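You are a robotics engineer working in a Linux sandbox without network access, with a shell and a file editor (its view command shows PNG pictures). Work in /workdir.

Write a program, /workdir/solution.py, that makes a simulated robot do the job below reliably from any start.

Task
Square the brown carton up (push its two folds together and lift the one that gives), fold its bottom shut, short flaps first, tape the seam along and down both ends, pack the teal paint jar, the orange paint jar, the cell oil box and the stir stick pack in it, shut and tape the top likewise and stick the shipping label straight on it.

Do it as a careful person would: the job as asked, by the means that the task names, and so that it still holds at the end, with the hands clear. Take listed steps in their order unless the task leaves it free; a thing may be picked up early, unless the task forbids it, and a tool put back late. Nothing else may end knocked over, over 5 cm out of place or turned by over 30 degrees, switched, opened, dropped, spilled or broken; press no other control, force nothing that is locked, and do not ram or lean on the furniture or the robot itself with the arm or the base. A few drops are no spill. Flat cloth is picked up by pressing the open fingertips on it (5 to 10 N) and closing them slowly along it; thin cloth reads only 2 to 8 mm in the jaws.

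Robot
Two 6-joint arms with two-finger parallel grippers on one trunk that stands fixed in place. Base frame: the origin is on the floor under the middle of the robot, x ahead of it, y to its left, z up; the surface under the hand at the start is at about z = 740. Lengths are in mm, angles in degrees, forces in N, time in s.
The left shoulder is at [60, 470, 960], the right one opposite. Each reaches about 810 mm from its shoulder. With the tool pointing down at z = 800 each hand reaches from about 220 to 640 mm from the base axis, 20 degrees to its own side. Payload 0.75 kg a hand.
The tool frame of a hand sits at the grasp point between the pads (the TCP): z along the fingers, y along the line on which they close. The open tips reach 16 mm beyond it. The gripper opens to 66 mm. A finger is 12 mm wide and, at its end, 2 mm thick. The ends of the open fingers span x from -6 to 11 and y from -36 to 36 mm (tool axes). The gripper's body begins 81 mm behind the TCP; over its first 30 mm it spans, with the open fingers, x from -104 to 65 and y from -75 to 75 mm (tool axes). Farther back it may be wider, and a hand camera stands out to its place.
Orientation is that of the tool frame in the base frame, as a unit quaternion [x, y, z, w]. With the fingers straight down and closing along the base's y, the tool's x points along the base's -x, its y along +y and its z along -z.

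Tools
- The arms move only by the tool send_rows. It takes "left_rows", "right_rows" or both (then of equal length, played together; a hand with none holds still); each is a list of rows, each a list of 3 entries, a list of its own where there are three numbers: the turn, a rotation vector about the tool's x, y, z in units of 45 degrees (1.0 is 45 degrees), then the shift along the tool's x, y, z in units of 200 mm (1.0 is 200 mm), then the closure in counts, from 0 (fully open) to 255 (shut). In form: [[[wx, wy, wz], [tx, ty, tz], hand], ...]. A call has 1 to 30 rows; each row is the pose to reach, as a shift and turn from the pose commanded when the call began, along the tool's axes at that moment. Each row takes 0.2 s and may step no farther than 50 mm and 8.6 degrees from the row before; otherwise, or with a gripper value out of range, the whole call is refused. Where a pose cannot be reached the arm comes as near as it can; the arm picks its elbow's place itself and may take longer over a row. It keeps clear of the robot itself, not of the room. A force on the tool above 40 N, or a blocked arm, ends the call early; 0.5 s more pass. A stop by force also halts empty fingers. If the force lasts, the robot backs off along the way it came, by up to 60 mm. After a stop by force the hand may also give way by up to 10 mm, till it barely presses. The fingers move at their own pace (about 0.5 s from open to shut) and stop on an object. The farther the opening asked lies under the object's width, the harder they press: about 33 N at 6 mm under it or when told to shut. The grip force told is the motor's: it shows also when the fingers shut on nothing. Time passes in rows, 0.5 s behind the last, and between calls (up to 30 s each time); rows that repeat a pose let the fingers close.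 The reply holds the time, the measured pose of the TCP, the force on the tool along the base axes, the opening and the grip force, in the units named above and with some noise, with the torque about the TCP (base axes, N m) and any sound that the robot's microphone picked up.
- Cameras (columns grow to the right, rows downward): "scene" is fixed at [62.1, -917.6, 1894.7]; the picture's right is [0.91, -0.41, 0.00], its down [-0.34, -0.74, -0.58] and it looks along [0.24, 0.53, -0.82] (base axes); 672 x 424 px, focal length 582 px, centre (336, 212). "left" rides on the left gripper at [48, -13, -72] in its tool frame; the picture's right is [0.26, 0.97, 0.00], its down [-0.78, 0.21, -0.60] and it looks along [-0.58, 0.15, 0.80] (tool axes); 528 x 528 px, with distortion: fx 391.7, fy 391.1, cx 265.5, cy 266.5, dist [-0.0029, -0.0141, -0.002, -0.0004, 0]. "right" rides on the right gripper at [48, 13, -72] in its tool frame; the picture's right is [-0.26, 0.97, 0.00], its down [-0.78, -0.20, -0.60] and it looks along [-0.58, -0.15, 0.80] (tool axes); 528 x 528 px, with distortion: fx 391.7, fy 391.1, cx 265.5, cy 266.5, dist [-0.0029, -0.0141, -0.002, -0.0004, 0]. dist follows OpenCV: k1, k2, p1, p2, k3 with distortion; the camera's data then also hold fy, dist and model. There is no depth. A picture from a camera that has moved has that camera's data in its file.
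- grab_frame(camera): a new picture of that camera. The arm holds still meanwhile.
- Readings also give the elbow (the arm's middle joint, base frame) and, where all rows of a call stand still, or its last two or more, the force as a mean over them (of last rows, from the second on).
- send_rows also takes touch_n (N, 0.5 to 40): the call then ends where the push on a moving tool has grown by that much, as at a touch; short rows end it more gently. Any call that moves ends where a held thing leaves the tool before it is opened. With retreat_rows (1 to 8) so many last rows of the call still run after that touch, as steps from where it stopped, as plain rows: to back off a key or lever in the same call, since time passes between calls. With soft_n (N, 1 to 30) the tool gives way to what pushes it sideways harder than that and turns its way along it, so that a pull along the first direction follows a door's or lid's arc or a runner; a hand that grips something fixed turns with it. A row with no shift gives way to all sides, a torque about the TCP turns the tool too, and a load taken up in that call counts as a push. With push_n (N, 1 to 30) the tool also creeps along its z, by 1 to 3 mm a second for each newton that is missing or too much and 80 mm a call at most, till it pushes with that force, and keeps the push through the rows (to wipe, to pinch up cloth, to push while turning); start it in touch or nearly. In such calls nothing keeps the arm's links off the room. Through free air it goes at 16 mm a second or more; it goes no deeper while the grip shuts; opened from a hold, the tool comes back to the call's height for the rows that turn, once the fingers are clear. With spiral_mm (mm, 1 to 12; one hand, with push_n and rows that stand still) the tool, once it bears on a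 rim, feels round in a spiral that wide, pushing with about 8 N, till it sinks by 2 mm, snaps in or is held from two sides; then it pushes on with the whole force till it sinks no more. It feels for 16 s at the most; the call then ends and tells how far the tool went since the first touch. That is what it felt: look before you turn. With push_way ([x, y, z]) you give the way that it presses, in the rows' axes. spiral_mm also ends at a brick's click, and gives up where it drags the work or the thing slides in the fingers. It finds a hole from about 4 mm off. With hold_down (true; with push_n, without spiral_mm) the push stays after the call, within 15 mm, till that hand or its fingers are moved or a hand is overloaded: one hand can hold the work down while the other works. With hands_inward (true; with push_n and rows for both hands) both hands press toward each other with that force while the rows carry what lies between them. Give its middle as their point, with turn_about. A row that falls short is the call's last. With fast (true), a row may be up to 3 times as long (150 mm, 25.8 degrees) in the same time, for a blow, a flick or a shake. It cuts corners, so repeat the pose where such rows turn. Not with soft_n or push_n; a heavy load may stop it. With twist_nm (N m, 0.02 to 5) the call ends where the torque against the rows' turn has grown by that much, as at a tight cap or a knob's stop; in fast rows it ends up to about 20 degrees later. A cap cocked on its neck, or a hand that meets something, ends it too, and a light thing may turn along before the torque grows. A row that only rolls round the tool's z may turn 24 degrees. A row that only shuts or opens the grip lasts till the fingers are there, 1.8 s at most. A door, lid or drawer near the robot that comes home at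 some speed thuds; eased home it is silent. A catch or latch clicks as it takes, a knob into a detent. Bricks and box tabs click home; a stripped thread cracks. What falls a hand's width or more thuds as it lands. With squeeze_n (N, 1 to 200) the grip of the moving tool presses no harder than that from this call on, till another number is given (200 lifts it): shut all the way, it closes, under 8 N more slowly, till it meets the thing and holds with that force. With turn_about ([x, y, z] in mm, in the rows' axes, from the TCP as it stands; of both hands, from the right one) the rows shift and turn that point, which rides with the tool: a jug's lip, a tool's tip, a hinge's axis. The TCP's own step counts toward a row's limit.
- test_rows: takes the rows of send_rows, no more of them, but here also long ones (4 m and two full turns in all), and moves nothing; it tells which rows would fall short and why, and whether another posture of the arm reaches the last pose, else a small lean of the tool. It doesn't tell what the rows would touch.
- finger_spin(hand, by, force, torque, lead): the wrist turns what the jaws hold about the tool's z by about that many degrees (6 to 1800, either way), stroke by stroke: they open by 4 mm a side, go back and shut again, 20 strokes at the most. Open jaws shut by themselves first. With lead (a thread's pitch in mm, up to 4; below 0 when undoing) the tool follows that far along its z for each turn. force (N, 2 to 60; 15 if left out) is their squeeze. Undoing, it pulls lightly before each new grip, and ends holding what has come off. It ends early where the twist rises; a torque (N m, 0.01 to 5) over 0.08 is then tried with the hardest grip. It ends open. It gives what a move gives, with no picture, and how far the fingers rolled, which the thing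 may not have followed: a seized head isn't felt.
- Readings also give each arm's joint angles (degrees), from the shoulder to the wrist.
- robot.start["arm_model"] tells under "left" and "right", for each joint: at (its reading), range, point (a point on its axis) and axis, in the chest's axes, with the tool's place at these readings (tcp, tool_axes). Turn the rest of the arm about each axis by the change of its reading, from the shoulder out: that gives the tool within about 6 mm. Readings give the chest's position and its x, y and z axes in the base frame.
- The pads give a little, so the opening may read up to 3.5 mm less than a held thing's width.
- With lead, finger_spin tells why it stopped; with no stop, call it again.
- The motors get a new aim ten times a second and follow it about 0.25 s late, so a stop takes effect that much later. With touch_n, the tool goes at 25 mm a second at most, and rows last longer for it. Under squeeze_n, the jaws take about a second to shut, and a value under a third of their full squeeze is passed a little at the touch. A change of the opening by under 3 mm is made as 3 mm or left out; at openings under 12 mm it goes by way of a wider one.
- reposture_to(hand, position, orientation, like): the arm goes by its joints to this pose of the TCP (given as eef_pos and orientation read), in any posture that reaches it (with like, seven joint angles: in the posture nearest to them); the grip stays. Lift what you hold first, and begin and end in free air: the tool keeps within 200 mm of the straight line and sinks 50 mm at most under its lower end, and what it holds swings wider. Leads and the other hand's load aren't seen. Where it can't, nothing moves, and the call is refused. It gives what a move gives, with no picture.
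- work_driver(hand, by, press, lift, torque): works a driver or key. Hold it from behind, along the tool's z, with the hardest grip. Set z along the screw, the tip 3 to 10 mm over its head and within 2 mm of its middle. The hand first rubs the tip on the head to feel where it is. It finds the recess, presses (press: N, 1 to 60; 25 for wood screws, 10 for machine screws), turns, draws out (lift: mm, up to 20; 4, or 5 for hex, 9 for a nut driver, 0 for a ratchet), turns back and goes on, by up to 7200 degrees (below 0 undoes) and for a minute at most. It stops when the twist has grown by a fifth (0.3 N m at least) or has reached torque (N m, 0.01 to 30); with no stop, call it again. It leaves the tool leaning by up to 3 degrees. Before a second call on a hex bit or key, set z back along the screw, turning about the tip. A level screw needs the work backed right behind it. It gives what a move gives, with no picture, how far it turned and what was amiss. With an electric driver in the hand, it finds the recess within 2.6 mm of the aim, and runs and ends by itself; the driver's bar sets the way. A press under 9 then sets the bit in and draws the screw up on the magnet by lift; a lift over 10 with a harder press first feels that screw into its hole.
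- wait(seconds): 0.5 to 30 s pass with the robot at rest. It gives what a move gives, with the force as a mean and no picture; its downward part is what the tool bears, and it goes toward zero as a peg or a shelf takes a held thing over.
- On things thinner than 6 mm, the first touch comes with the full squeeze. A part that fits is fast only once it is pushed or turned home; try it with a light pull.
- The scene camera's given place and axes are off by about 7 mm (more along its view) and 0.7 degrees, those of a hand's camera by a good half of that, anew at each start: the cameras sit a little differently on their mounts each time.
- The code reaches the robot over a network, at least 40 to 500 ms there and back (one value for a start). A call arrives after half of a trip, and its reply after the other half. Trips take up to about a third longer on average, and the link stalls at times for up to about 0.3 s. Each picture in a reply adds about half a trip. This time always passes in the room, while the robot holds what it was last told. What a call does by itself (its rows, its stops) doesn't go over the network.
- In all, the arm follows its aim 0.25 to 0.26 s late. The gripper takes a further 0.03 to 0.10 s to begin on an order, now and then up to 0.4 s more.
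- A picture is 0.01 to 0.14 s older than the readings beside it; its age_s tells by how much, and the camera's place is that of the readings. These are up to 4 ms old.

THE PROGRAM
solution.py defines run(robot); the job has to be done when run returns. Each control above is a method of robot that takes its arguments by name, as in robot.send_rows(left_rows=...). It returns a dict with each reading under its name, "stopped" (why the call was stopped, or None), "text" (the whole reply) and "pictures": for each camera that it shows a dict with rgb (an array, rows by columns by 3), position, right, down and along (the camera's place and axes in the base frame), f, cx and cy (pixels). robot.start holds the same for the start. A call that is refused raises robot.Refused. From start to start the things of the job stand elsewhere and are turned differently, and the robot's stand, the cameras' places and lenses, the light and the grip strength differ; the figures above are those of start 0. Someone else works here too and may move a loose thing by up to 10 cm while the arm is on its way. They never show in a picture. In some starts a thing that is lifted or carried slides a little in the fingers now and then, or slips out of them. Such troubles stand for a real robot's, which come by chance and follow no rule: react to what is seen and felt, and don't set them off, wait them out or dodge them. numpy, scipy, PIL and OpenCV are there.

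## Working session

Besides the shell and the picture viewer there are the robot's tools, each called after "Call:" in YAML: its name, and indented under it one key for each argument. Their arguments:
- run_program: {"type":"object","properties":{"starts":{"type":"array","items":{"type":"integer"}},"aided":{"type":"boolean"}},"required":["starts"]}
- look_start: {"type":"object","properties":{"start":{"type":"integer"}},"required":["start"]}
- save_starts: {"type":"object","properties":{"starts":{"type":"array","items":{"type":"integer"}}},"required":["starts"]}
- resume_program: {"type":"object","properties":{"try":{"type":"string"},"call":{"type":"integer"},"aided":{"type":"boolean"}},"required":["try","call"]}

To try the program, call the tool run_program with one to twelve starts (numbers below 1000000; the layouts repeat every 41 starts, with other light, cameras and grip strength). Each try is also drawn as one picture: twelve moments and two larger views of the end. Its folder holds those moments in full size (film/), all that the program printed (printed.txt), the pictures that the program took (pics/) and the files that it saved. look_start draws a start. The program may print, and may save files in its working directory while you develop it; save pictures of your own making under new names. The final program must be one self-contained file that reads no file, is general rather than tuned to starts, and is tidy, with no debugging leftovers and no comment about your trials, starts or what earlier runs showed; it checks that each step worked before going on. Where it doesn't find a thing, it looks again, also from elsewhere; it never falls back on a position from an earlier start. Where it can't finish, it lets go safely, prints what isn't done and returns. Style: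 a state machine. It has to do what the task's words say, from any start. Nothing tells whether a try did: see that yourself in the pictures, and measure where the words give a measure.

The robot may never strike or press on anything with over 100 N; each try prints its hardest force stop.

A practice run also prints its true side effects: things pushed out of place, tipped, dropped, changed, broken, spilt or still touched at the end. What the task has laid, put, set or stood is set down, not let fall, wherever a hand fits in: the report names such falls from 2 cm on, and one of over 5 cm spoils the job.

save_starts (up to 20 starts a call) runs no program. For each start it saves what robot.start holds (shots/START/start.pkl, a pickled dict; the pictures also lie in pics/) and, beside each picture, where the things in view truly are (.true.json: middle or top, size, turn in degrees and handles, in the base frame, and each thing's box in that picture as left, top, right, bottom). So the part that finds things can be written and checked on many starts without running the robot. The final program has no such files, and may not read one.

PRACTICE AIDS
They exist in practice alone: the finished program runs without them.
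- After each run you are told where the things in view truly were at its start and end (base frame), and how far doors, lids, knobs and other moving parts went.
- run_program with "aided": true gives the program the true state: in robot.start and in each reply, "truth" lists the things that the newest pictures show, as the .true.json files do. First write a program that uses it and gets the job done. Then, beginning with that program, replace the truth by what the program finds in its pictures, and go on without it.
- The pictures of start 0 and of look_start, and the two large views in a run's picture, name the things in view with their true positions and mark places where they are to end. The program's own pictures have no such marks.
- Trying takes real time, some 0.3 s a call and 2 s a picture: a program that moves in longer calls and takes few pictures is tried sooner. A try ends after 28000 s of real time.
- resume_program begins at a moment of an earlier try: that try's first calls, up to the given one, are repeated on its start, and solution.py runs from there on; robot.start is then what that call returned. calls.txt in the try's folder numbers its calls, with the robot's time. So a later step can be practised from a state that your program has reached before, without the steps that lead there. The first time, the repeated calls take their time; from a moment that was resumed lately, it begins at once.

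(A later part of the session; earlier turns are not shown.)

```bash
cd /workdir && cat src/68_room.py src/70_erect.py
```

```text
# ---------------------------------------------------------------- making room

def sliding(arm, track):
    """The options to run the fingertips along points, at slopes that grip."""
    az = azimuth(np.mean(track, axis=0) - arm.shoulder)
    points = [track[0] + 100 * UP, *track, track[-1] + 100 * UP]
    return [[tips_at(point, aim(az, dip, roll)) for point in points]
            for dip, roll in ((88, 0), (79, 0), (49, 90), (49, -90))]


def track_of(local, old, new):
    """The way of a point on a thing that goes from old values to new ones."""
    return [frame(values).at(local) for values in np.linspace(old, new, 5)]


def slide(job, tracks, force=19):
    """Press fingertips on a loose thing and take it along, {arm: points}."""
    rig = job.rig
    ways = {}
    for arm, track in tracks.items():
        arm.grip = SHUT
        ways[arm] = job.enter(arm, *sliding(arm, track), enough=8)

    def all_go(part, drag=None, **options):
        push = {arm: force * (drag * heading(azimuth(track[-1] - track[0])) - UP)
                for arm, track in tracks.items() if drag is not None}
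        rig.move(**{arm.name: part(way) for arm, way in ways.items()},
                 push=push, **options)

    all_go(lambda way: way[1].raised(12), mm=20)
    rig.settle(*ways, within=3)
    all_go(lambda way: way[1], 0, mm=6, relax=False)
    all_go(lambda way: way[1], .2, relax=False)
    all_go(lambda way: way[2:-1], .42, mm=12, relax=False)
    all_go(lambda way: way[-2], 0, relax=False)
    all_go(lambda way: way[-1], mm=20)


def shift(job, local, old, new):
    """Slide a thing with the hand that reaches, or else a part of the way.
    Returns its new values."""
    track = track_of(local, old, new)
    margins = {arm: ease(arm, *sliding(arm, track)[:2]) for arm in job.rig.arms}
    idle, arm = sorted(margins, key=margins.get)
    if margins[arm] < 5 and norm((new - old)[:2]) > 30:
        return shift(job, local, old, old + .7 * (new - old))
    job.park(idle)
    slide(job, {arm: track})
    return new


def slide_box(job, place):
    """Slide the shut carton to a place; to turn it, with a hand on each long
    flap and no farther right than they both reach."""
    old, new = (vec(*box.centre[:2], box.seam) for box in (job.box, place))
    height = place.top - TABLE
    turning = abs(new[2] - old[2]) > 5
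    if turning:
        new[1] = max(new[1], STAND_Y + 40)
    if turning and old[1] > STAND_Y:
        slide(job, {job.left: track_of((80, -22, height), old, new),
                    job.right: track_of((-80, 22, height), old, new)}, 13)
    else:
        new = shift(job, (0, 0, height), old, vec(*new[:2], old[2]))
    job.stands(Box(*new, place.top))


def move_board(job, goal, local):
    """Slide the order board to a place, by a point on it."""
    for _ in range(5):
        board = job.seen[BOARD.name]
        if norm(goal - board[:2]) < 16:
            return
        guess = shift(job, (*local[:2], BOARD_TOP), board, vec(*goal, *board[2:]))
        job.park(job.right)
        job.locate(BOARD, guess, job.left)
    raise Trouble("the order board does not follow the fingers")


def clear_space(job):
    """Slide the order board out of the way of the work. It stays straight if
    it is taken at its centre of weight, which lies toward the jars."""
    board = job.seen[BOARD.name]
    jars = np.mean([frame(job.seen[good.name]).p for good in GOODS if good.round], 0)
    move_board(job, vec(board[0], max(board[1], STAND_Y + 380)),
               16 * unit(frame(board).local(jars)))
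    for good in GOODS:
        job.seen[good.name][:2] += (job.seen[BOARD.name] - board)[:2]


def surroundings(job):
    """Points on the rims of what the flat carton has to keep clear of."""
    def rim(shape, middle, length, width):
        corners = cuboid(length, width, 0, 0)[[0, 2, 6, 4, 0]] + (*middle, 0)
        return frame(job.seen[shape.name]).at(
            np.vstack(np.linspace(corners[:-1], corners[1:], 8)))

    return np.vstack([rim(LABEL, (15, 0), 144, 118), rim(BOARD, (0, 0), 200, 200),
                      rim(GUN, (93, 17), 350, 180),
                      np.linspace((200, -600, 0), (200, 100, 0), 30)])


def two_tracks(job, old, new):
    """The ways of both hands' fingertips that turn the flat carton, with the
    left hand as far from the goods as it reaches."""
    left, right = job.rig.arms
    points = [vec(s, w, FLAT_TOP) for s in range(-150, 151, 30)
              for w in range(-90, 91, 30)]
    for point in sorted(points, key=lambda p: np.max(track_of(p, old, new), 0)[1]):
        track = track_of(point, old, new)
        if ease(left, *sliding(left, track)) > 7:
            other = point - 170 * unit(point * (1, 1, 0) - (1, 0, 0))
            return {left: track, right: track_of(other, old, new)}
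    return None


def bring_flat(job):
    """Slide the flat carton to where both hands can open it."""
    left, right = job.rig.arms
    home = vec(job.spot[0], STAND_Y - 5, -90)
    places = [home + (dx, dy, 0) for dx in range(-15, 150, 15)
              for dy in range(-150, 60, 15)]
    things = surroundings(job)

    def overlap(values):
        outside = np.abs(frame(values).local(things)[:, :2]) - FLAT_HALF
        return max(0, 8 - outside.max(1).min())

    def cost(new):
        return norm((new - home) * (1, 1, 4)) + 3 * sum(
            map(overlap, np.linspace(flat, new, 5)[1:]))

    for _ in range(8):
        flat = job.find_again(FLAT, left, right, distance=480)
        flat[2] = home[2] + wrap(flat[2] - home[2])
        off = flat - home
        if (abs(off[2]) < 18 and off[0] < 70 and overlap(flat) < 6
                and ease(left, *blocking_ways(left, flat)) > 10):
            return
        new, turned = (min([vec(x, y, yaw) for x, y, _ in places], key=cost)
                       for yaw in (flat[2], flat[2] - np.clip(off[2], -45, 45)))
        tracks = abs(off[2]) > 5 and two_tracks(job, flat, turned)
        if tracks:
            new = turned
        else:
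            job.park(left)
            tracks = {right: track_of((0, 0, FLAT_TOP), flat, new)}
        slide(job, tracks)
        job.seen[FLAT.name] = new
    raise Trouble("the flat carton cannot be brought within reach")


def restore_board(job):
    """Slide the order board back, after the carton if that is in its way."""
    home, box = job.board_home, job.box
    board = job.find_again(BOARD, job.left)
    if norm((board - home)[:2]) < 25:
        return
    overlap = box.centre[1] + 150 - placed(BOARD, home)[0][:, 1].min()
    if overlap > 10:
        carton = vec(*box.centre[:2], box.seam)
        shift(job, (0, 0, box.top - TABLE), carton, carton - (0, overlap, 0))
        job.stands(Box(carton[0], carton[1] - overlap, box.seam, box.top))
    move_board(job, home[:2], (0, 0))

# ---------------------------------------------------------------- erecting

PUSH_LINE = -18         # off the flat carton's middle, away from the label feeder


def stand_for(job, top):
    """Where the carton stands to be packed and have its short flaps folded."""
    return Box(job.spot[0] - 10, STAND_Y, 95, top)


def spot_for(job):
    """Where the carton stands to be shut, taped and labelled."""
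    return Box(*job.spot[:2], SEAM, job.box.top)


def approach(fold, outward, axes):
    return [tips_at(fold + 10 * outward + up * UP, axes) for up in (100, 0)]


def blocking_ways(left, values):
    """The left hand's options to hold against the flat carton's left fold."""
    flat = frame(values)
    fold, (along, deep, _) = flat.at((-FLAT_HALF[0], PUSH_LINE, 2.5)), flat.R.T
    radial = azimuth(fold - left.shoulder)
    return [approach(fold, -along, axes)
            + [tips_at(fold + 70 * along + 150 * UP, turn(-28 * deep) @ axes)]
            for share in (0, .25)
            for axes in [aim(values[2] + share * (radial - values[2]), 64, -90)]]


def open_carton(job):
    """Push the two folds together and lift the right one, which gives."""
    rig, left, right = job.rig, job.left, job.right
    values = job.seen[FLAT.name]
    flat, yaw = frame(values), values[2]
    u, deep, _ = flat.R.T
    giving = flat.at((FLAT_HALF[0], PUSH_LINE, 8.5))
    left.grip = right.grip = SHUT
    blocking = job.enter(left, *blocking_ways(left, values))
    pushing = job.enter(right, *[
        approach(giving, u, axes) + [tips_at(giving - 150 * u + 140 * UP, axes)]
        for roll in (0, 180) for dip in (88, 78)
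        for axes in [turn(24 * deep) @ aim(yaw + 90, dip, roll)]])
    job.confirm(FLAT, left, right, None)

    def press(pose, force, **options):
        rig.move(left.target, pose, push={left: force * u, right: -force * u},
                 **options)
        return norm(left.tips - right.tips)

    def gives(left_up, right_up):
        """The tips must bear at the height of the creases to get a lever."""
        ready = blocking[1].raised(left_up), pushing[1].raised(right_up)
        rig.move(*ready, mm=25)
        rig.settle(left, right, within=1, tries=2)
        touching = ready[1].shifted(-13 * u)
        rig.move(ready[0].shifted(13 * u), touching, mm=6, relax=False)
        span = press(touching, 9)
        for force, lift in ((14, 10), (18, 22), (22, 36), (25, 48), (27, 62)):
            if press(touching.raised(lift), force) < span - 5.5:
                require(right.tips[2] > TABLE + 25, "a fold slipped off its finger")
                return force
        press(touching, 9)
        return 0

    force = gives(0, 0) or gives(1.5, -2) or gives(-1.5, 1.5) or gives(0, -5)
    require(force, "the fold did not give")
    touching = pushing[1]
    hinge = left.tips + (LONG + 2) * u + UP
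    holding = left.target
    below = 2

    def corners(angle, tilt):
        """Both tips at the folds, the tube opened and rolled by two angles."""
        low = hinge + (LONG + 2) * (sin(tilt) * UP - cos(tilt) * u) - UP
        high = (hinge + (SHORT * cos(angle - tilt) + 3) * u
                + (SHORT * sin(angle - tilt) - below) * UP)
        return (tips_at(low, turn(-.6 * tilt * deep) @ holding.R),
                tips_at(high, touching.R))

    for angle, share in ((32, .45), (46, .3), (60, .25), (72, .25)):
        press(corners(angle, 0)[1], share * force, mm=12)
        out, up = (right.tips - hinge) @ np.c_[u, UP]
        if angle > 40:
            below = 2 + np.clip(np.sqrt(SHORT ** 2 - (out - 3) ** 2) - up, 0, 20)
    for angle, tilt, force in ((80, 7, 7), (92, 18, 7), (106, 29, 7),
                               (120, 38, 7), (134, 47, 8),
                               (115, 33, 5), (95, 15, 2), (80, 2, 0)):
        rig.move(*corners(angle, tilt), mm=12,
                 push={left: force * u, right: -force * u})
    back = right.target.shifted(65 * u)
    rig.move(holding.backed(15), back, mm=15)
    rig.move(blocking[0], back.raised(50))
    job.heaps = [(flat.at((-60, 0, SHORT)), 170)]
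    skew = job.locate(LYING, (*values, 78), left, right, distance=480)[3]
    require(skew > 55, "the carton has sunk flat again")


def stand_carton(job):
    """Take the lying tube by its upper near flap and hang it bottom up."""
    rig, left, right = job.rig, job.left, job.right
    values = job.find_again(LYING, left, right, distance=480)
    flat, (yaw, skew) = frame(values), values[2:]
    deep = flat.R[:, 1]
    job.park(left)
    edge = flat.at((SHORT * (cos(skew) - .5), -FLAT_HALF[1], SHORT * sin(skew) + 5))
    stand = stand_for(job, ON_FLAPS)
    hang = stand.at(0, 84, 113)

    def way(roll):
        axes = aim(yaw + 90, 32, roll)
        bite = Pose(edge + 30 * deep + 8 * UP, axes)
        return [Pose(edge - 20 * deep + 150 * UP, axes),
                Pose(edge - 20 * deep + 35 * UP, axes), bite,
                bite.raised(125), Pose(hang + vec(-100, 0, 20), aim(5, 45, roll)),
                Pose(hang + vec(-50, 0, 25), aim(5, 70, roll)),
                Pose(hang, aim(5, 96, roll))]

    right.grip = OPEN
    poses = job.enter(right, way(-90), way(90))
    job.confirm(LYING, right, None)
    rig.go(right, poses[1:3], mm=12)
    right.grip = SHUT
    rig.go(right, poses[2].raised(25), mm=8)
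    check_grip(right, "carton", CARD)
    rig.go(right, poses[3], mm=15)
    check_grip(right, "carton", CARD)
    rig.go(right, poses[4:], mm=15, deg=4)
    set_down(job, stand)


def set_down(job, box):
    """Stand the carton that hangs from its far flap on a place."""
    rig, right = job.rig, job.right
    axes = min((box.aim(-90, 90, roll) for roll in (-90, 90)),
               key=lambda axes: norm(rotvec(axes.T @ right.target.R)))
    down = tips_at(box.at(0, 77, FLAP - 29), axes)
    rig.go(right, [down.raised(15), down], mm=15)
    rig.grip(right, closure(30))
    rig.go(right, down.raised(60))
    job.stands(box)
```

```bash
cd /workdir && cat src/72_flaps.py src/74_tape.py
```

```text
def push_left_short(job):
    """Fold the left short flap while the right hand holds the far flap. The
    open jaws, close to the side that is held, keep the tube square."""
    rig, left, box = job.rig, job.left, job.box

    def way(roll):
        def stroke(angles, radius, n):
            return [tips_at(box.on_short(LEFT, angle, radius, n),
                            box.aim(180, 32 + angle / 11, roll))
                    for angle in angles]

        return (stroke([-55], 85, 40)
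                + stroke((-20, -4, 10, 23, 36, 49, 60), 58, 40)
                + stroke([5], 58, 40)
                + stroke((5, 35, 55, 75, 93, 110, 70), 43, 0)
                + [stroke([70], 43, 0)[0].backed(80)])

    left.grip = closure(36)
    poses = job.enter(left, way(180), way(0))
    rig.reach(left, poses[1])
    rig.track(left=poses[2:8], limit=22)
    rig.go(left, poses[8:10], mm=20)
    rig.track(left=poses[10:-2], limit=22)
    rig.go(left, poses[-2:], mm=20)


def hand_over(job):
    """The left hand takes the near flap; the right one lets its flap go."""
    rig, left, right, box = job.rig, job.left, job.right, job.box
    vice = job.enter(left, *[
        [pose.backed(70), pose] for roll in (180, 0)
        for pose in [tips_at(box.at(77, -77, 42), box.aim(180, 27, roll))]])
    rig.settle(left)
    rig.go(left, vice[1], mm=14)
    rig.grip(left, SHUT)
    check_grip(left, "flap", CARD)
    rig.grip(right, closure(30))
    rig.go(right, Pose(right.target.p + 72 * UP - 8 * box.across,
                       turn(8 * box.along) @ right.target.R))


def inside(box, end, inset, h, n=14, lean=0):
    """The pose with the fingertips so far from an end wall, between the long
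    flaps, and leaning toward that wall."""
    return tips_at(box.at(end * (LONG / 2 - inset), n, h),
                   turn(lean * end * box.across) @ box.aim(-90, 80))


def push_right_short(job):
    rig, left, right, box = job.rig, job.left, job.right, job.box

    def stroke(angles, n):
        return [tips_at(box.on_short(RIGHT, angle, 58, n), box.aim(-90, 80))
                for angle in angles]

    right.grip = SHUT
    job.enter(right, [inside(box, RIGHT, -35, 100, -50),
                      inside(box, RIGHT, -30, 50, -50),
                      inside(box, LEFT, 12, -45, lean=14)])
    rig.reach(right, inside(box, RIGHT, -28, 52, -50))
    rig.track([left.target], stroke((-5, 15, 33, 50, 60), -50))
    rig.go(right, stroke([5], -50) + stroke([5], 14), mm=20)
    rig.track([left.target], stroke((35, 55, 75), 14))


def crease(job, end):
    """Press a short flap deep into the carton, so that it stays flat."""
    rig, left, right, box = job.rig, job.left, job.right, job.box
    rig.go(right, inside(box, end, 36, 0), mm=15)
    rig.track([left.target], [inside(box, end, inset, h, lean=14) for inset, h in (
        (34, -17), (28, -29), (20, -37), (13, -41), (8, -42), (5, -42), (5, -42))],
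        limit=25)
    inset = LONG / 2 - end * (right.tips - box.centre) @ box.along
    rig.go(right, [inside(box, end, 36, -25), inside(box, end, 55, 55)], mm=20)
    require(inset < 17, "a short flap does not go in far enough")


def fold_shorts(job):
    """Fold both short flaps while a long flap is held, and take the carton to
    the place where it is taped."""
    rig, right = job.rig, job.right
    place_box(job, stand_for(job, job.box.top), 40, 14)
    take_flap(job, FAR)
    push_left_short(job)
    hand_over(job)
    job.flaps = max(job.flaps, (0, 0, 55, 0))
    job.find_box(right)
    push_right_short(job)
    job.flaps = SHORTS_DOWN
    crease(job, RIGHT)
    rig.go(right, inside(job.box, LEFT, 36, 55))
    crease(job, LEFT)
    rig.go(right, inside(job.box, RIGHT, 80, 100))
    take_flap(job, NEAR, check=False)
    leave_vice(job)
    carry(job, spot_for(job))


def take_flap(job, side, check=True):
    rig, right, box = job.rig, job.right, job.box
    right.grip = closure(40)
    pinch = job.enter(right, *[
        [tips_at(box.at(0, 77 * side, FLAP + up), box.aim(-90, 90, roll))
         for up in (20, -50)] for roll in (90, -90)])
    rig.settle(right)
    if check:
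        job.confirm_box(job.left)
    rig.go(right, pinch[1], mm=15)
    rig.grip(right, SHUT)
    check_grip(right, "flap", CARD)


def leave_vice(job):
    rig, left = job.rig, job.left
    rig.grip(left, closure(30))
    rig.go(left, [left.target.backed(55), left.target.backed(75).raised(50)])
    job.park(left)


def carry(job, box):
    """Move the carton to a place by the flap in the right hand, and let go."""
    rig, right, old = job.rig, job.right, job.box
    lift = 22 if box.top == ON_FLAPS else 0
    start = right.target.raised(lift)
    way = [start.turned(rot_z(share * (box.seam - old.seam)), old.centre)
           .shifted(share * (box.centre - old.centre))
           for share in np.linspace(0, 1, 5)]
    rig.go(right, way, mm=14, deg=5)
    rig.reach(right, way[-1].raised(-.85 * lift), mm=12)
    rig.grip(right, closure(30))
    rig.go(right, right.target.raised(75))
    job.stands(box)


def place_box(job, place, mm, deg):
    """See that the carton stands at a place. Returns its flaps' angles."""
    for _ in range(4):
        flaps, box = job.find_box(), job.box
        if norm(box.centre - place.centre) < mm and abs(box.seam - place.seam) < deg:
            return flaps
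        if flaps[0] < 20:
            take_flap(job, NEAR)
            carry(job, place)
        else:
            slide_box(job, place)
    raise Trouble("the carton cannot be brought to its place")


def fold_longs(job):
    """Fold the far long flap against the right hand, then the near one while
    the left hand bears down on the far one."""
    place_box(job, spot_for(job), 25, 8)
    rig, left, right, box = job.rig, job.left, job.right, job.box

    def stroke(side, axes):
        poses = [tips_at(box.on_long(side, angle, radius, 10), axes)
                 for angle, radius in ((-28, 56), (42, 63), (58, 55), (88, 50))]
        return [poses[0].backed(70), *poses, poses[-1].backed(100)]

    def fold(arm, side, poses):
        """Push level until the crease has yielded, and only then down."""
        rig.go(arm, poses[2], mm=10, push={arm: -4.5 * side * box.across})
        rig.settle(arm, within=8, tries=5, gain=.5)
        require(arm.lag < 12, "a long flap does not give")
        rig.go(arm, poses[3:-1], mm=7, push={arm: -10 * UP})

    left.grip = right.grip = SHUT
    near = job.enter(right, *[stroke(NEAR, box.aim(az, 50, roll))
                              for az in (-60, -90) for roll in (0, 180)])
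    far = job.enter(left, *[stroke(FAR, box.aim(az, 49, roll))
                            for az in (115, 135, 150) for roll in (-90, 90)])
    job.confirm_box(left, right)
    rig.move(far[1], near[1], mm=20)
    rig.go(right, tips_at(box.on_long(NEAR, 8, 36, 10), near[0].R), mm=10)
    rig.settle(left, right)
    fold(left, FAR, far)
    rig.move(far[-2], push={left: -20 * UP - 4 * box.across})
    rig.go(right, near[1], mm=10)
    fold(right, NEAR, near)
    rig.move(far[-2], push={left: -10 * UP})
    rig.move(far[-1], near[-1], mm=15)
    job.flaps = SPRUNG
    require(min(job.find_box()) > 35, "a long flap has not stayed down")


# ---------------------------------------------------------------- taping

ROLLER = vec(236, -35, 0)       # in the gun's axes, from its handle's middle
HANDLE = 24
BITE = vec(40, 0, -4)
GRIP = Pose(vec(39, 0, -6), aim(0, 37, 180))    # once the gun has drooped
GUN_OUTLINE = [(x, y, z) for z in (-29, 29) for x, y in (
    (248, -35), (236, -47), (189, 25), (173, 64), (134, 80), (95, 64))]
ROLL_AND_STRIP = (drum(108, -24, 24) + (131, 26, 0), np.vstack([
    drum(24, -24, 24) + ROLLER, cuboid(1, 1, -24, 24) + (160, 20, 0)]))

# The roller's way: s, h, the handle's slope, how far the gun yields in the
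# grip, the lean of the surface's normal toward the left end, and the force.
READY = ((-165, 50, 90), (-165, 10, 90), (-150, -40, 93), (-136, -64, 93))
NEAR_END = ((-120, -66, 93, 1, -90, 1), (-119, -62, 93, 6.5, -90, 6),
            (-119, -44, 93, 6.5, -90, 6), (-119, -26, 93, 6.5, -90, 6),
            (-119, -10, 93, 6.5, -90, 6), (-121, -8, 92, 1, -90, 0),
            (-120, 8, 87, 1, -90, 0), (-112, 18, 80, 1, 0, 0),
            (-102, 17, 75, 1, 0, 0), (-101, 10, 74, 1, 0, 13),
            (-82, 10, 70, 1, 0, 13), (-55, 10, 66, 2, 0, 13))
ALONG = ((-25, 10, 66, 2, 0, 13), (10, 10, 65, 2, 0, 13), (45, 10, 63, 2, 0, 13),
         (75, 10, 60, 3, 0, 12), (100, 10, 57, 3, 0, 12))
FAR_END = ((102, 15, 55, 0, 0, 0), (122, 13, 51, 0, 0, 0),
           (128, 2, 48, 0, 0, 0), (126, -12, 45, 0, 0, 0),
           (119, -13, 42, -2, 90, 1), (119, -13, 41, -5.5, 90, 6),
           (119, -30, 41, -5.5, 90, 6), (119, -46, 41, -5.5, 90, 6),
           (119, -63, 41, -5.5, 90, 6))
CUT = ((119, -64, 52, -5.5, 90, 5), (122, -64, 60, -5.5, 90, 5))
AWAY = ((148, -60, 64), (142, 45, 72), (-60, 70, 68))


def take_gun(job):
    """Lift the gun in a light grip, so that it droops until its handle bears
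    against the palm, and only then hold it fast."""
    rig, right = job.rig, job.right
    gun = frame(job.find_again(GUN, right, distance=360), HANDLE_HEIGHT)
    right.grip = OPEN
    poses = job.enter(right, *[
        [bite.raised(110), bite.raised(22), bite]
        for off in (0, 5, -5, 10, -10)
        for bite in [gun.then(Pose(BITE, aim(off, 55, 180)))]], enough=5)
    job.confirm(GUN, right)
    above = right.goal
    rig.reach(right, poses[1], mm=20)
    rig.track(right=[poses[2].raised(8), poses[2]])
    job.grasp(right, above, squeeze_n=16)
    right.carry(4.3, GRIP.local(vec(115, 10, 0)), GRIP.local(vec(*GUN_OUTLINE)))
    rig.go(right, poses[0], mm=12)
    rig.grip(right, SHUT, squeeze_n=200)
    check_grip(right, GUN.name, HANDLE)


def sight_gun(job):
    """The right hand's pose in the gun's axes, as the left camera sees it."""
    def grip(tilt, x, z):
        return Pose(GRIP.p + (x, 0, z), rot_y(tilt) @ GRIP.R)

    def parts(*slip):
        gun = job.right.pose.raised(-TABLE).then(grip(*slip).inverse())
        return list(map(gun.at, ROLL_AND_STRIP))

    shape = Shape("tape", TAPE, 360, parts, play=(2, 2, .01))
    views = [job.rig.look(job.left)]
    quality, values = best_of(fit(shape, (0, 0, 0, tilt, 0, 0), views, 35, 99)
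                              for tilt in (0, -5, 4))
    require(quality > .35 and abs(values[3]) < 9, "the gun sits badly in the hand")
    return grip(*values[3:])


def rolling(box, grip, s, h, slope, lag=0):
    """The hand's pose that has the roller over the seam and the handle rising
    ahead by a slope, when the gun yields in the grip by the angle lag."""
    def axes(angle):
        down = -cos(angle) * box.along - sin(angle) * UP
        return np.c_[down, np.cross(down, box.across), -box.across]

    return Pose(box.at(s, 0, h) - axes(slope) @ (ROLLER - grip.p),
                axes(slope + lag) @ grip.R)


def roll_along(job, grip, way):
    rig, right, box = job.rig, job.right, job.box
    right.pusher = grip.local(ROLLER)
    for *key, lean, force in way:
        normal = sin(lean) * box.along + cos(lean) * UP
        rig.play(rig.plan(None, rolling(box, grip, *key), 6, 2.5),
                 push={right: -force * normal})
        require(right.lag < 25, "the gun is caught")
        rig.learn(right, .35, keep_push=True)


def seam_holds(box):
    """The left hand's options to press both long flaps down with open jaws, and
    then to make room for the gun and press on the far one."""
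    return [[tips_at(box.at(62, n, h), box.aim(180, dip)) for n, h in (
        (0, 85), (0, 55), (0, 42), (0, 30), (0, 18), (0, 9), (0, 4),
        (0, 34), (75, 39))]
        + [tips_at(box.at(15, 54, h), box.aim(115, 49, roll)) for h in (30, -1)]
        for dip in (42, 34) for roll in (-90, 90)]


def hold_beside(job, way):
    rig, left = job.rig, job.left
    rig.go(left, way[0], mm=8)
    left.grip = SHUT
    rig.reach(left, way[1:3], mm=15)
    rig.go(left, way[3], mm=8, relax=False)
    rig.move(way[3], push={left: -15 * UP}, relax=False)


def lay_tape(job):
    """Run the gun up the right end, along the seam and down the left end."""
    rig, left, right, box = job.rig, job.left, job.right, job.box

    def poses(grip, way):
        return [rolling(box, grip, *key[:4]) for key in way]

    whole = READY + NEAR_END + ALONG + FAR_END + AWAY
    left.grip = OPEN
    hold = job.enter(left, *seam_holds(box))
    rig.settle(left)
    job.enter(right, poses(GRIP, whole))
    check_grip(right, GUN.name, HANDLE)
    grip = sight_gun(job)
    require(right.follow(right.goal, poses(grip, whole)),
            "the gun sits badly in the hand")
    job.confirm_box(left)
    rig.track(left=hold[1:7])
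    rig.move(hold[6], push={left: -20 * UP}, relax=False)
    rig.reach(right, poses(grip, READY[1:]), mm=14)
    roll_along(job, grip, NEAR_END)
    hold_beside(job, hold[7:])
    roll_along(job, grip, ALONG + FAR_END)
    rig.heard.clear()
    for key in CUT:
        if "snap" not in "".join(rig.heard):
            roll_along(job, grip, [key])
    rig.go(right, poses(grip, AWAY), mm=15)
    rig.go(left, left.target.backed(70))


def shows_tape(view, box, s, h):
    """Tape is redder than the card on both sides of it."""
    red, green, _ = sample(view.rgb, view.pixels(np.array([
        [box.at(s, middle + n, h) for n in range(-9, 10, 2)]
        for middle in (0, -50, 50)]))).mean(1).T + 1
    return red[0] / green[0] > 1.045 * max(red[1:] / green[1:])


def tape(job):
    """Tape the seam along and down both ends, and see that it holds."""
    place_box(job, spot_for(job), 25, 6)
    take_gun(job)
    lay_tape(job)
    job.put_back(job.right)
    require(min(job.find_box()) > 75, "the tape does not hold the flaps down")
    box = job.box
    for arm, end in ((job.left, LEFT), (job.right, RIGHT)):
        view = job.watch(arm, box.at(end * HALF_LONG, 0, 0), 280,
                         *azimuth(-end * box.along) - vec(0, 20, 40))
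        require(all(shows_tape(view, box, end * s, 0) for s in range(5, 96, 15)),
                "the tape does not cover the seam")
        require(all(shows_tape(view, box, end * HALF_LONG, h) for h in (-14, -36)),
                "the tape does not reach down both ends")
```

```bash
cd /workdir && cat src/76_pack.py src/78_label.py src/90_main.py
```

```text
# ---------------------------------------------------------------- packing

def turn_over(job):
    """Carry the carton to its stand between the fingertips of both hands, which
    press on its end walls, and roll it over there."""
    place_box(job, spot_for(job), 40, 10)
    rig, left, right, box = job.rig, job.left, job.right, job.box
    place = stand_for(job, ON_BOTTOM)
    depth, gap, seam = 69, 44, place.seam
    steep, flat = 64, 11        # in between, the tips' corners do not grip
    start = box.at(0, 0, -depth)
    low, high, end = (vec(*place.centre[:2], z)
                      for z in (start[2], TABLE + 155, TABLE + depth))

    def hand(arm, twist, centre, seam, dip, roll=0, out=0):
        az = seam if arm is right else seam + 180
        middle = centre - (HALF_LONG - 1 + out) * heading(az)
        level = tips_at(middle, aim(az, 0, twist + arm.side * roll))
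        return level.turned(aim(az, dip) @ aim(az, 0).T,
                            middle + (gap / 2 + 1) * UP)

    def course(sense):
        return ([(start + up * UP, box.seam, steep, 0, 16) for up in (70, 0)]
                + [(start + up * UP, box.seam, steep) for up in (0, 14)]
                + [((start + low) / 2 + 14 * UP, (box.seam + seam) / 2, steep),
                   (low + 10 * UP, seam, 55), (low, seam, 45), (low, seam, flat)]
                + [(high, seam, 0, sense * roll) for roll in (0, 60, 120, 180)]
                + [(end + up * UP, seam, flat, 180) for up in (12, -2)])

    def easiest(arm, sense):
        return max([(margin, twist) for twist in (90, -90)
                    for margin, _ in branches(arm, [
                        hand(arm, twist, *key) for key in course(sense)])],
                   default=(-1, 90))

    rated = {sense: [easiest(arm, sense) for arm in rig.arms]
             for sense in (1, -1)}
    sense = max(rated, key=lambda sense: min(rated[sense]))
    keys = course(sense)

    def both(*keys):
        return [[hand(arm, twist, *key) for key in keys]
                for arm, (_, twist) in zip(rig.arms, rated[sense])]

    def squeeze(key, force=10, mm=12):
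        inward = force * heading(key[1])
        rig.move(*both(key), relax=False, push={left: -inward, right: inward},
                 mm=mm, deg=5)
        require(norm(left.pose.p - right.pose.p)
                > norm(left.target.p - right.target.p) - 13,
                "the carton slipped from between the hands")

    left.grip = right.grip = closure(gap)
    for arm, poses in zip(rig.arms, both(*keys)):
        job.enter(arm, poses)
    job.confirm_box(left, right)
    rig.move(*both(keys[1]), mm=20)
    rig.settle(left, right)
    squeeze(keys[2], force=3, mm=5)
    for key in keys[2:]:
        squeeze(key)
    rig.move(*both((end, seam, flat, 180, 8)), mm=5)
    rig.move(*both((end + 40 * UP, seam, 20, 180, 14),
                   (end + 130 * UP, seam, 25, 180, 35)))
    job.flaps = ALL_UP
    job.stands(place)


def holding(good, foot, depth, axes):
    """The pose with the fingertips so deep below the top of a good."""
    middle = foot + (good.size[2] - depth / 2) * UP
    return tips_at(middle - depth / 2 * axes[:, 2] / axes[2, 2], axes)


def sides(good, thing):
    """The azimuths in which the fingers can point to take a good."""
    if good.round:
        return range(5, 360, 30)
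    return azimuth(thing.R[:, 0]) + vec(0, 180)


def pick(job, arm, good, foot, ways):
    """Take a good that stands so high. ways(its pose) gives the options, each
    a list of poses from above the grasp on; the chosen one is returned."""
    rig, shape = job.rig, good_shape(good, foot)
    thing = frame(job.find_again(shape, arm, distance=300), foot)
    arm.grip = closure(good.size[1] + 18)
    poses, above = job.enter(arm, *ways(thing))[1:], arm.goal
    rig.reach(arm, poses[0].raised(45), mm=20)
    seen = frame(job.confirm(shape, arm, within=8), foot)
    poses[0] = poses[0].shifted(seen.p - thing.p)
    require(rig.track(**{arm.name: [poses[0].raised(up) for up in (28, 14, 0)]},
                      limit=20), f"the fingers met the {good.name}")
    job.grasp(arm, above, squeeze_n=14)
    check_grip(arm, good.name, good.size[1])
    arm.carry(1, outline=[(x * good.size[0], 0, 45) for x in (-.5, .5)])
    return poses


def bring(job, arm, good, way, mm=20):
    job.rig.go(arm, way, mm=mm)
    check_grip(arm, good.name, good.size[1])


def release(job, arm, good, place):
    rig = job.rig
    bring(job, arm, good, place.raised(22), mm=12)
    rig.settle(arm)
    rig.track(**{arm.name: [place.raised(10)]})
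    rig.go(arm, place, mm=5, relax=False)
    arm.carry()
    del job.taken[arm]
    rig.grip(arm, closure(good.size[1] + 9), squeeze_n=200)
    rig.go(arm, place.raised(30), mm=10, relax=False)


def crowding(job, good, box):
    """How much room the hand lacks between a good and the carton."""
    return max(0, RELAY - (frame(job.seen[good.name]).p - box.centre) @ box.along)


def pass_on(job, good):
    """The left hand sets a good down beside the carton."""
    left, box = job.left, job.box
    relay = box.at(RELAY, 0, TABLE - box.top)
    on_board = np.abs(frame(job.seen[BOARD.name]).local(
        frame(job.seen[good.name]).p)).max() < 100

    def ways(thing):
        require(crowding(job, good, box) < 20,
                f"the {good.name} is too close to the carton")
        return [[grasp.raised(90), grasp, grasp.raised(55), put.raised(63), put]
                for dip in (80, 70, 90, 60) for roll in (0, 180)
                for az in sides(good, thing)
                for grasp in [holding(good, thing.p, 20, aim(az, dip, roll))]
                for put in [holding(good, relay, 20, box.aim(-90, dip, roll))]]

    poses = pick(job, left, good, BOARD_TOP * on_board, ways)
    bring(job, left, good, poses[1], mm=12)
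    bring(job, left, good, poses[2])
    release(job, left, good, poses[3])
    job.seen[good.name] = vec(*relay[:2], box.seam - 90)
    job.rig.go(left, poses[3].shifted(40 * box.along + 110 * UP))
    job.park(left)


def stow(job, good):
    """The right hand puts a good from beside the carton into it."""
    right, box = job.right, job.box
    s, n, height = good.place
    lean = turn(min(0, s / 3) * box.across)
    put = holding(good, box.at(s, n, TABLE + height - box.top), 9,
                  lean @ box.aim(good.facing, good.dip))
    over = put.shifted((200 - height) * UP - (s * box.along + n * box.across) / 3)

    def ways(thing):
        az = min(sides(good, thing),
                 key=lambda az: abs(wrap(az - box.seam + 90)))
        grasp = holding(good, thing.p + good.ahead * heading(az), 9,
                        aim(az, good.dip))
        lifted = grasp.raised(200)
        between = Pose((lifted.p + over.p) / 2,
                       box.aim(good.facing / 2 - 45, good.dip))
        return [[lifted, grasp, lifted, between, over, put.raised(75), put]]

    poses = pick(job, right, good, 0, ways)
    bring(job, right, good, poses[0].raised(20), mm=8)
    bring(job, right, good, poses[1:4])
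    bring(job, right, good, poses[4], mm=14)
    release(job, right, good, put)
    job.rig.go(right, over)


def pack(job, good):
    stand = stand_for(job, ON_BOTTOM)
    x, y, top = stand.at(-crowding(job, good, stand), 0, 0)
    place_box(job, Box(x, y, stand.seam, top), 18, 12)
    pass_on(job, good)
    stow(job, good)



# ---------------------------------------------------------------- the label

LABEL_LINE = 32         # beside the seam, on the far flap
PINCH = 48              # from the label's middle to where it is pinched

# Which hand takes the label, how far its fingers point off the label's length,
# how it is rolled, and the y at which the carton is out of its way.
Pinch = namedtuple("Pinch", "arm off roll y")


def peeling(job, pinch):
    """The way to the end that stands out from the feeder, and up with it."""
    label = frame(job.seen[LABEL.name], LABEL_HEIGHT)
    bite = label.then(Pose(vec(-PINCH, 0, 1),
                           aim(pinch.off, 22 + pinch.off / 10, pinch.roll)))
    return [bite.backed(8).shifted(label.R @ (-back, 0, up)) for back, up in (
        (35, 60), (30, 0), (0, 0), (10, 25), (30, 115))]


def laying(box, pinch):
    """The way that lets the label's free end touch the carton first and then
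    lays the rest down taut."""
    arm, off, roll, _ = pinch
    return [Pose(box.at(arm.side * (slack - PINCH), LABEL_LINE, h),
                 rot_z(azimuth(arm.side * box.along)) @ rot_y(20)
                 @ rot_x(-lean * off) @ aim(off, 0, roll)).backed(8)
            for slack, h, lean in ((15, 85, 0), (15, 50, 0), (8, 35, .05),
                                   (3, 21, .13), (0, 8, .2))]


def best_pinch(job):
    def merit(pinch):
        box = Box(job.spot[0], pinch.y, SEAM, ON_BOTTOM)
        poses = peeling(job, pinch) + laying(box, pinch)
        return min(ease(pinch.arm, poses), 8,
                   box.block.clearance(poses[1].at(BODY_POINTS)) / 4)

    return max((Pinch(arm, off, roll, y)
                for arm, y in ((job.left, -160), (job.left, -220), (job.right, -310))
                for off in (-20, -10, -30, -40) for roll in (-90, 90)), key=merit)


def take_label(job, pinch):
    rig, arm = job.rig, pinch.arm
    job.find_again(LABEL, arm, distance=300)
    poses = peeling(job, pinch)
    require(job.box.block.clearance(poses[1].at(BODY_POINTS)) > 5,
            "the carton is in the way of the label")
    arm.grip = closure(24)
    job.enter(arm, poses + laying(job.box, pinch))
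    above = arm.goal
    rig.reach(arm, poses[1], mm=15)
    job.confirm(LABEL, None, within=8)
    rig.go(arm, poses[2], mm=8, relax=False)
    job.grasp(arm, above)
    rig.go(arm, poses[3], mm=5)
    rig.go(arm, poses[4], mm=10)
    rig.reach(arm, laying(job.box, pinch)[0], mm=20)
    require(fit(LABEL, job.seen[LABEL.name], [rig.look()], 8, 99).quality < .6,
            "the label has stayed on its feeder")


def lay_label(job, pinch):
    rig, arm = job.rig, pinch.arm
    try:
        job.confirm_box()
    except Trouble:
        job.find_box(None)
        rig.reach(arm, laying(job.box, pinch)[0], mm=20)
    del job.taken[arm]
    rig.go(arm, laying(job.box, pinch)[1:], mm=5, relax=False)
    rig.grip(arm, closure(10))
    clear = arm.target.shifted(-26 * arm.side * job.box.along + 3 * UP)
    rig.go(arm, [clear, clear.backed(30).raised(50)], mm=8)


def stick_label(job):
    pinch = best_pinch(job)
    place_box(job, Box(job.spot[0], pinch.y, SEAM, ON_BOTTOM), 25, 10)
    job.park(job.left if pinch.arm is job.right else job.right)
    take_label(job, pinch)
    lay_label(job, pinch)


def press_label(job):
    """Press the label on from end to end, and see that it is straight."""
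    rig, right = job.rig, job.right

    def find_label():
        job.find_box(right)
        box = job.box
        label = frame(job.locate(STUCK, (*box.at(0, LABEL_LINE, 0)[:2], box.seam),
                                 right, distance=300), box.top - TABLE)
        require(box.block.clearance(label.p - 20 * UP) < -15,
                "the label is not on the carton")
        return label

    job.park(job.left)
    label = find_label()
    right.grip = closure(40)
    for pose in job.enter(right, *[
            [label.then(tips_at(vec(s, 0, 14), aim(0, 88, roll)))
             for s in range(-48, 49, 16)] for roll in (0, 180)]):
        rig.go(right, pose, mm=12)
        rig.go(right, pose.raised(-14), mm=5, push={right: -10 * UP})
        rig.go(right, pose, mm=8)
    rig.go(right, right.target.raised(50))
    require(abs(wrap(azimuth(find_label().R[:, 0]) - job.box.seam)) < 8,
            "the label is not straight")


# ---------------------------------------------------------------- the states

def let_go(job):
    """Put back what the hands hold and take them clear of the work."""
    rig = job.rig
    job.taken = {arm: taken for arm, taken in job.taken.items()
                 if arm.gap > taken.gap / 2 - 2}
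    for arm in rig.arms:
        if arm not in job.taken:
            arm.carry()
            with suppress(Trouble):
                rig.grip(arm, closure(arm.gap + 12), relax=True, squeeze_n=200)
    for arm in (job.right, job.left):
        steep = arm.target.R[2, 2] < -.8
        with suppress(Trouble):
            if arm.tips[2] < TABLE + 270 and not steep:
                rig.go(arm, arm.target.backed(45), mm=15)
        with suppress(Trouble):
            while headroom(arm, arm.goal, job.heaps) < 10:
                rig.go(arm, arm.target.raised(50), mm=15)
        with suppress(Trouble):
            if arm in job.taken:
                job.put_back(arm)
            job.park(arm)


# What a state does, the next state, and the state to go on from after trouble.
State = namedtuple("State", "action then retry", defaults=[None])
STATES = {
    "calibrate": State(lambda job: calibrate(job.rig), "survey"),
    "survey": State(survey, "clear space"),
    "clear space": State(clear_space, "bring carton"),
    "bring carton": State(bring_flat, "square up"),
    "square up": State(open_carton, "stand up", "bring carton"),
    "stand up": State(stand_carton, "fold bottom short flaps"),
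    "fold bottom short flaps": State(fold_shorts, "fold bottom long flaps"),
    "fold bottom long flaps": State(fold_longs, "tape bottom"),
    "tape bottom": State(tape, "turn over"),
    "turn over": State(turn_over, "pack teal jar"),
    "pack teal jar": State(partial(pack, good=GOODS[0]), "pack orange jar"),
    "pack orange jar": State(partial(pack, good=GOODS[1]), "pack cell oil"),
    "pack cell oil": State(partial(pack, good=GOODS[2]), "pack stir sticks"),
    "pack stir sticks": State(partial(pack, good=GOODS[3]), "fold top short flaps"),
    "fold top short flaps": State(fold_shorts, "fold top long flaps"),
    "fold top long flaps": State(fold_longs, "tape top"),
    "tape top": State(tape, "stick label"),
    "stick label": State(stick_label, "press label"),
    "press label": State(press_label, "restore board"),
    "restore board": State(restore_board, None)}
ATTEMPTS = 4


def step(job, name, troubles):
    """Work one state. Returns the next one, or None at the end."""
    state = STATES[name]
    try:
        state.action(job)
        return state.then
    except Trouble as trouble:
        print(f"{name}: {trouble}")
    troubles[name] += 1
    if troubles[name] < ATTEMPTS:
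        let_go(job)
        return state.retry or name
    print("not done:", ", ".join(list(STATES)[list(STATES).index(name):]))
    return None


def run(robot):
    job, troubles = Job(robot), Counter()
    name = "calibrate"
    while name:
        name = step(job, name, troubles)
    let_go(job)
```

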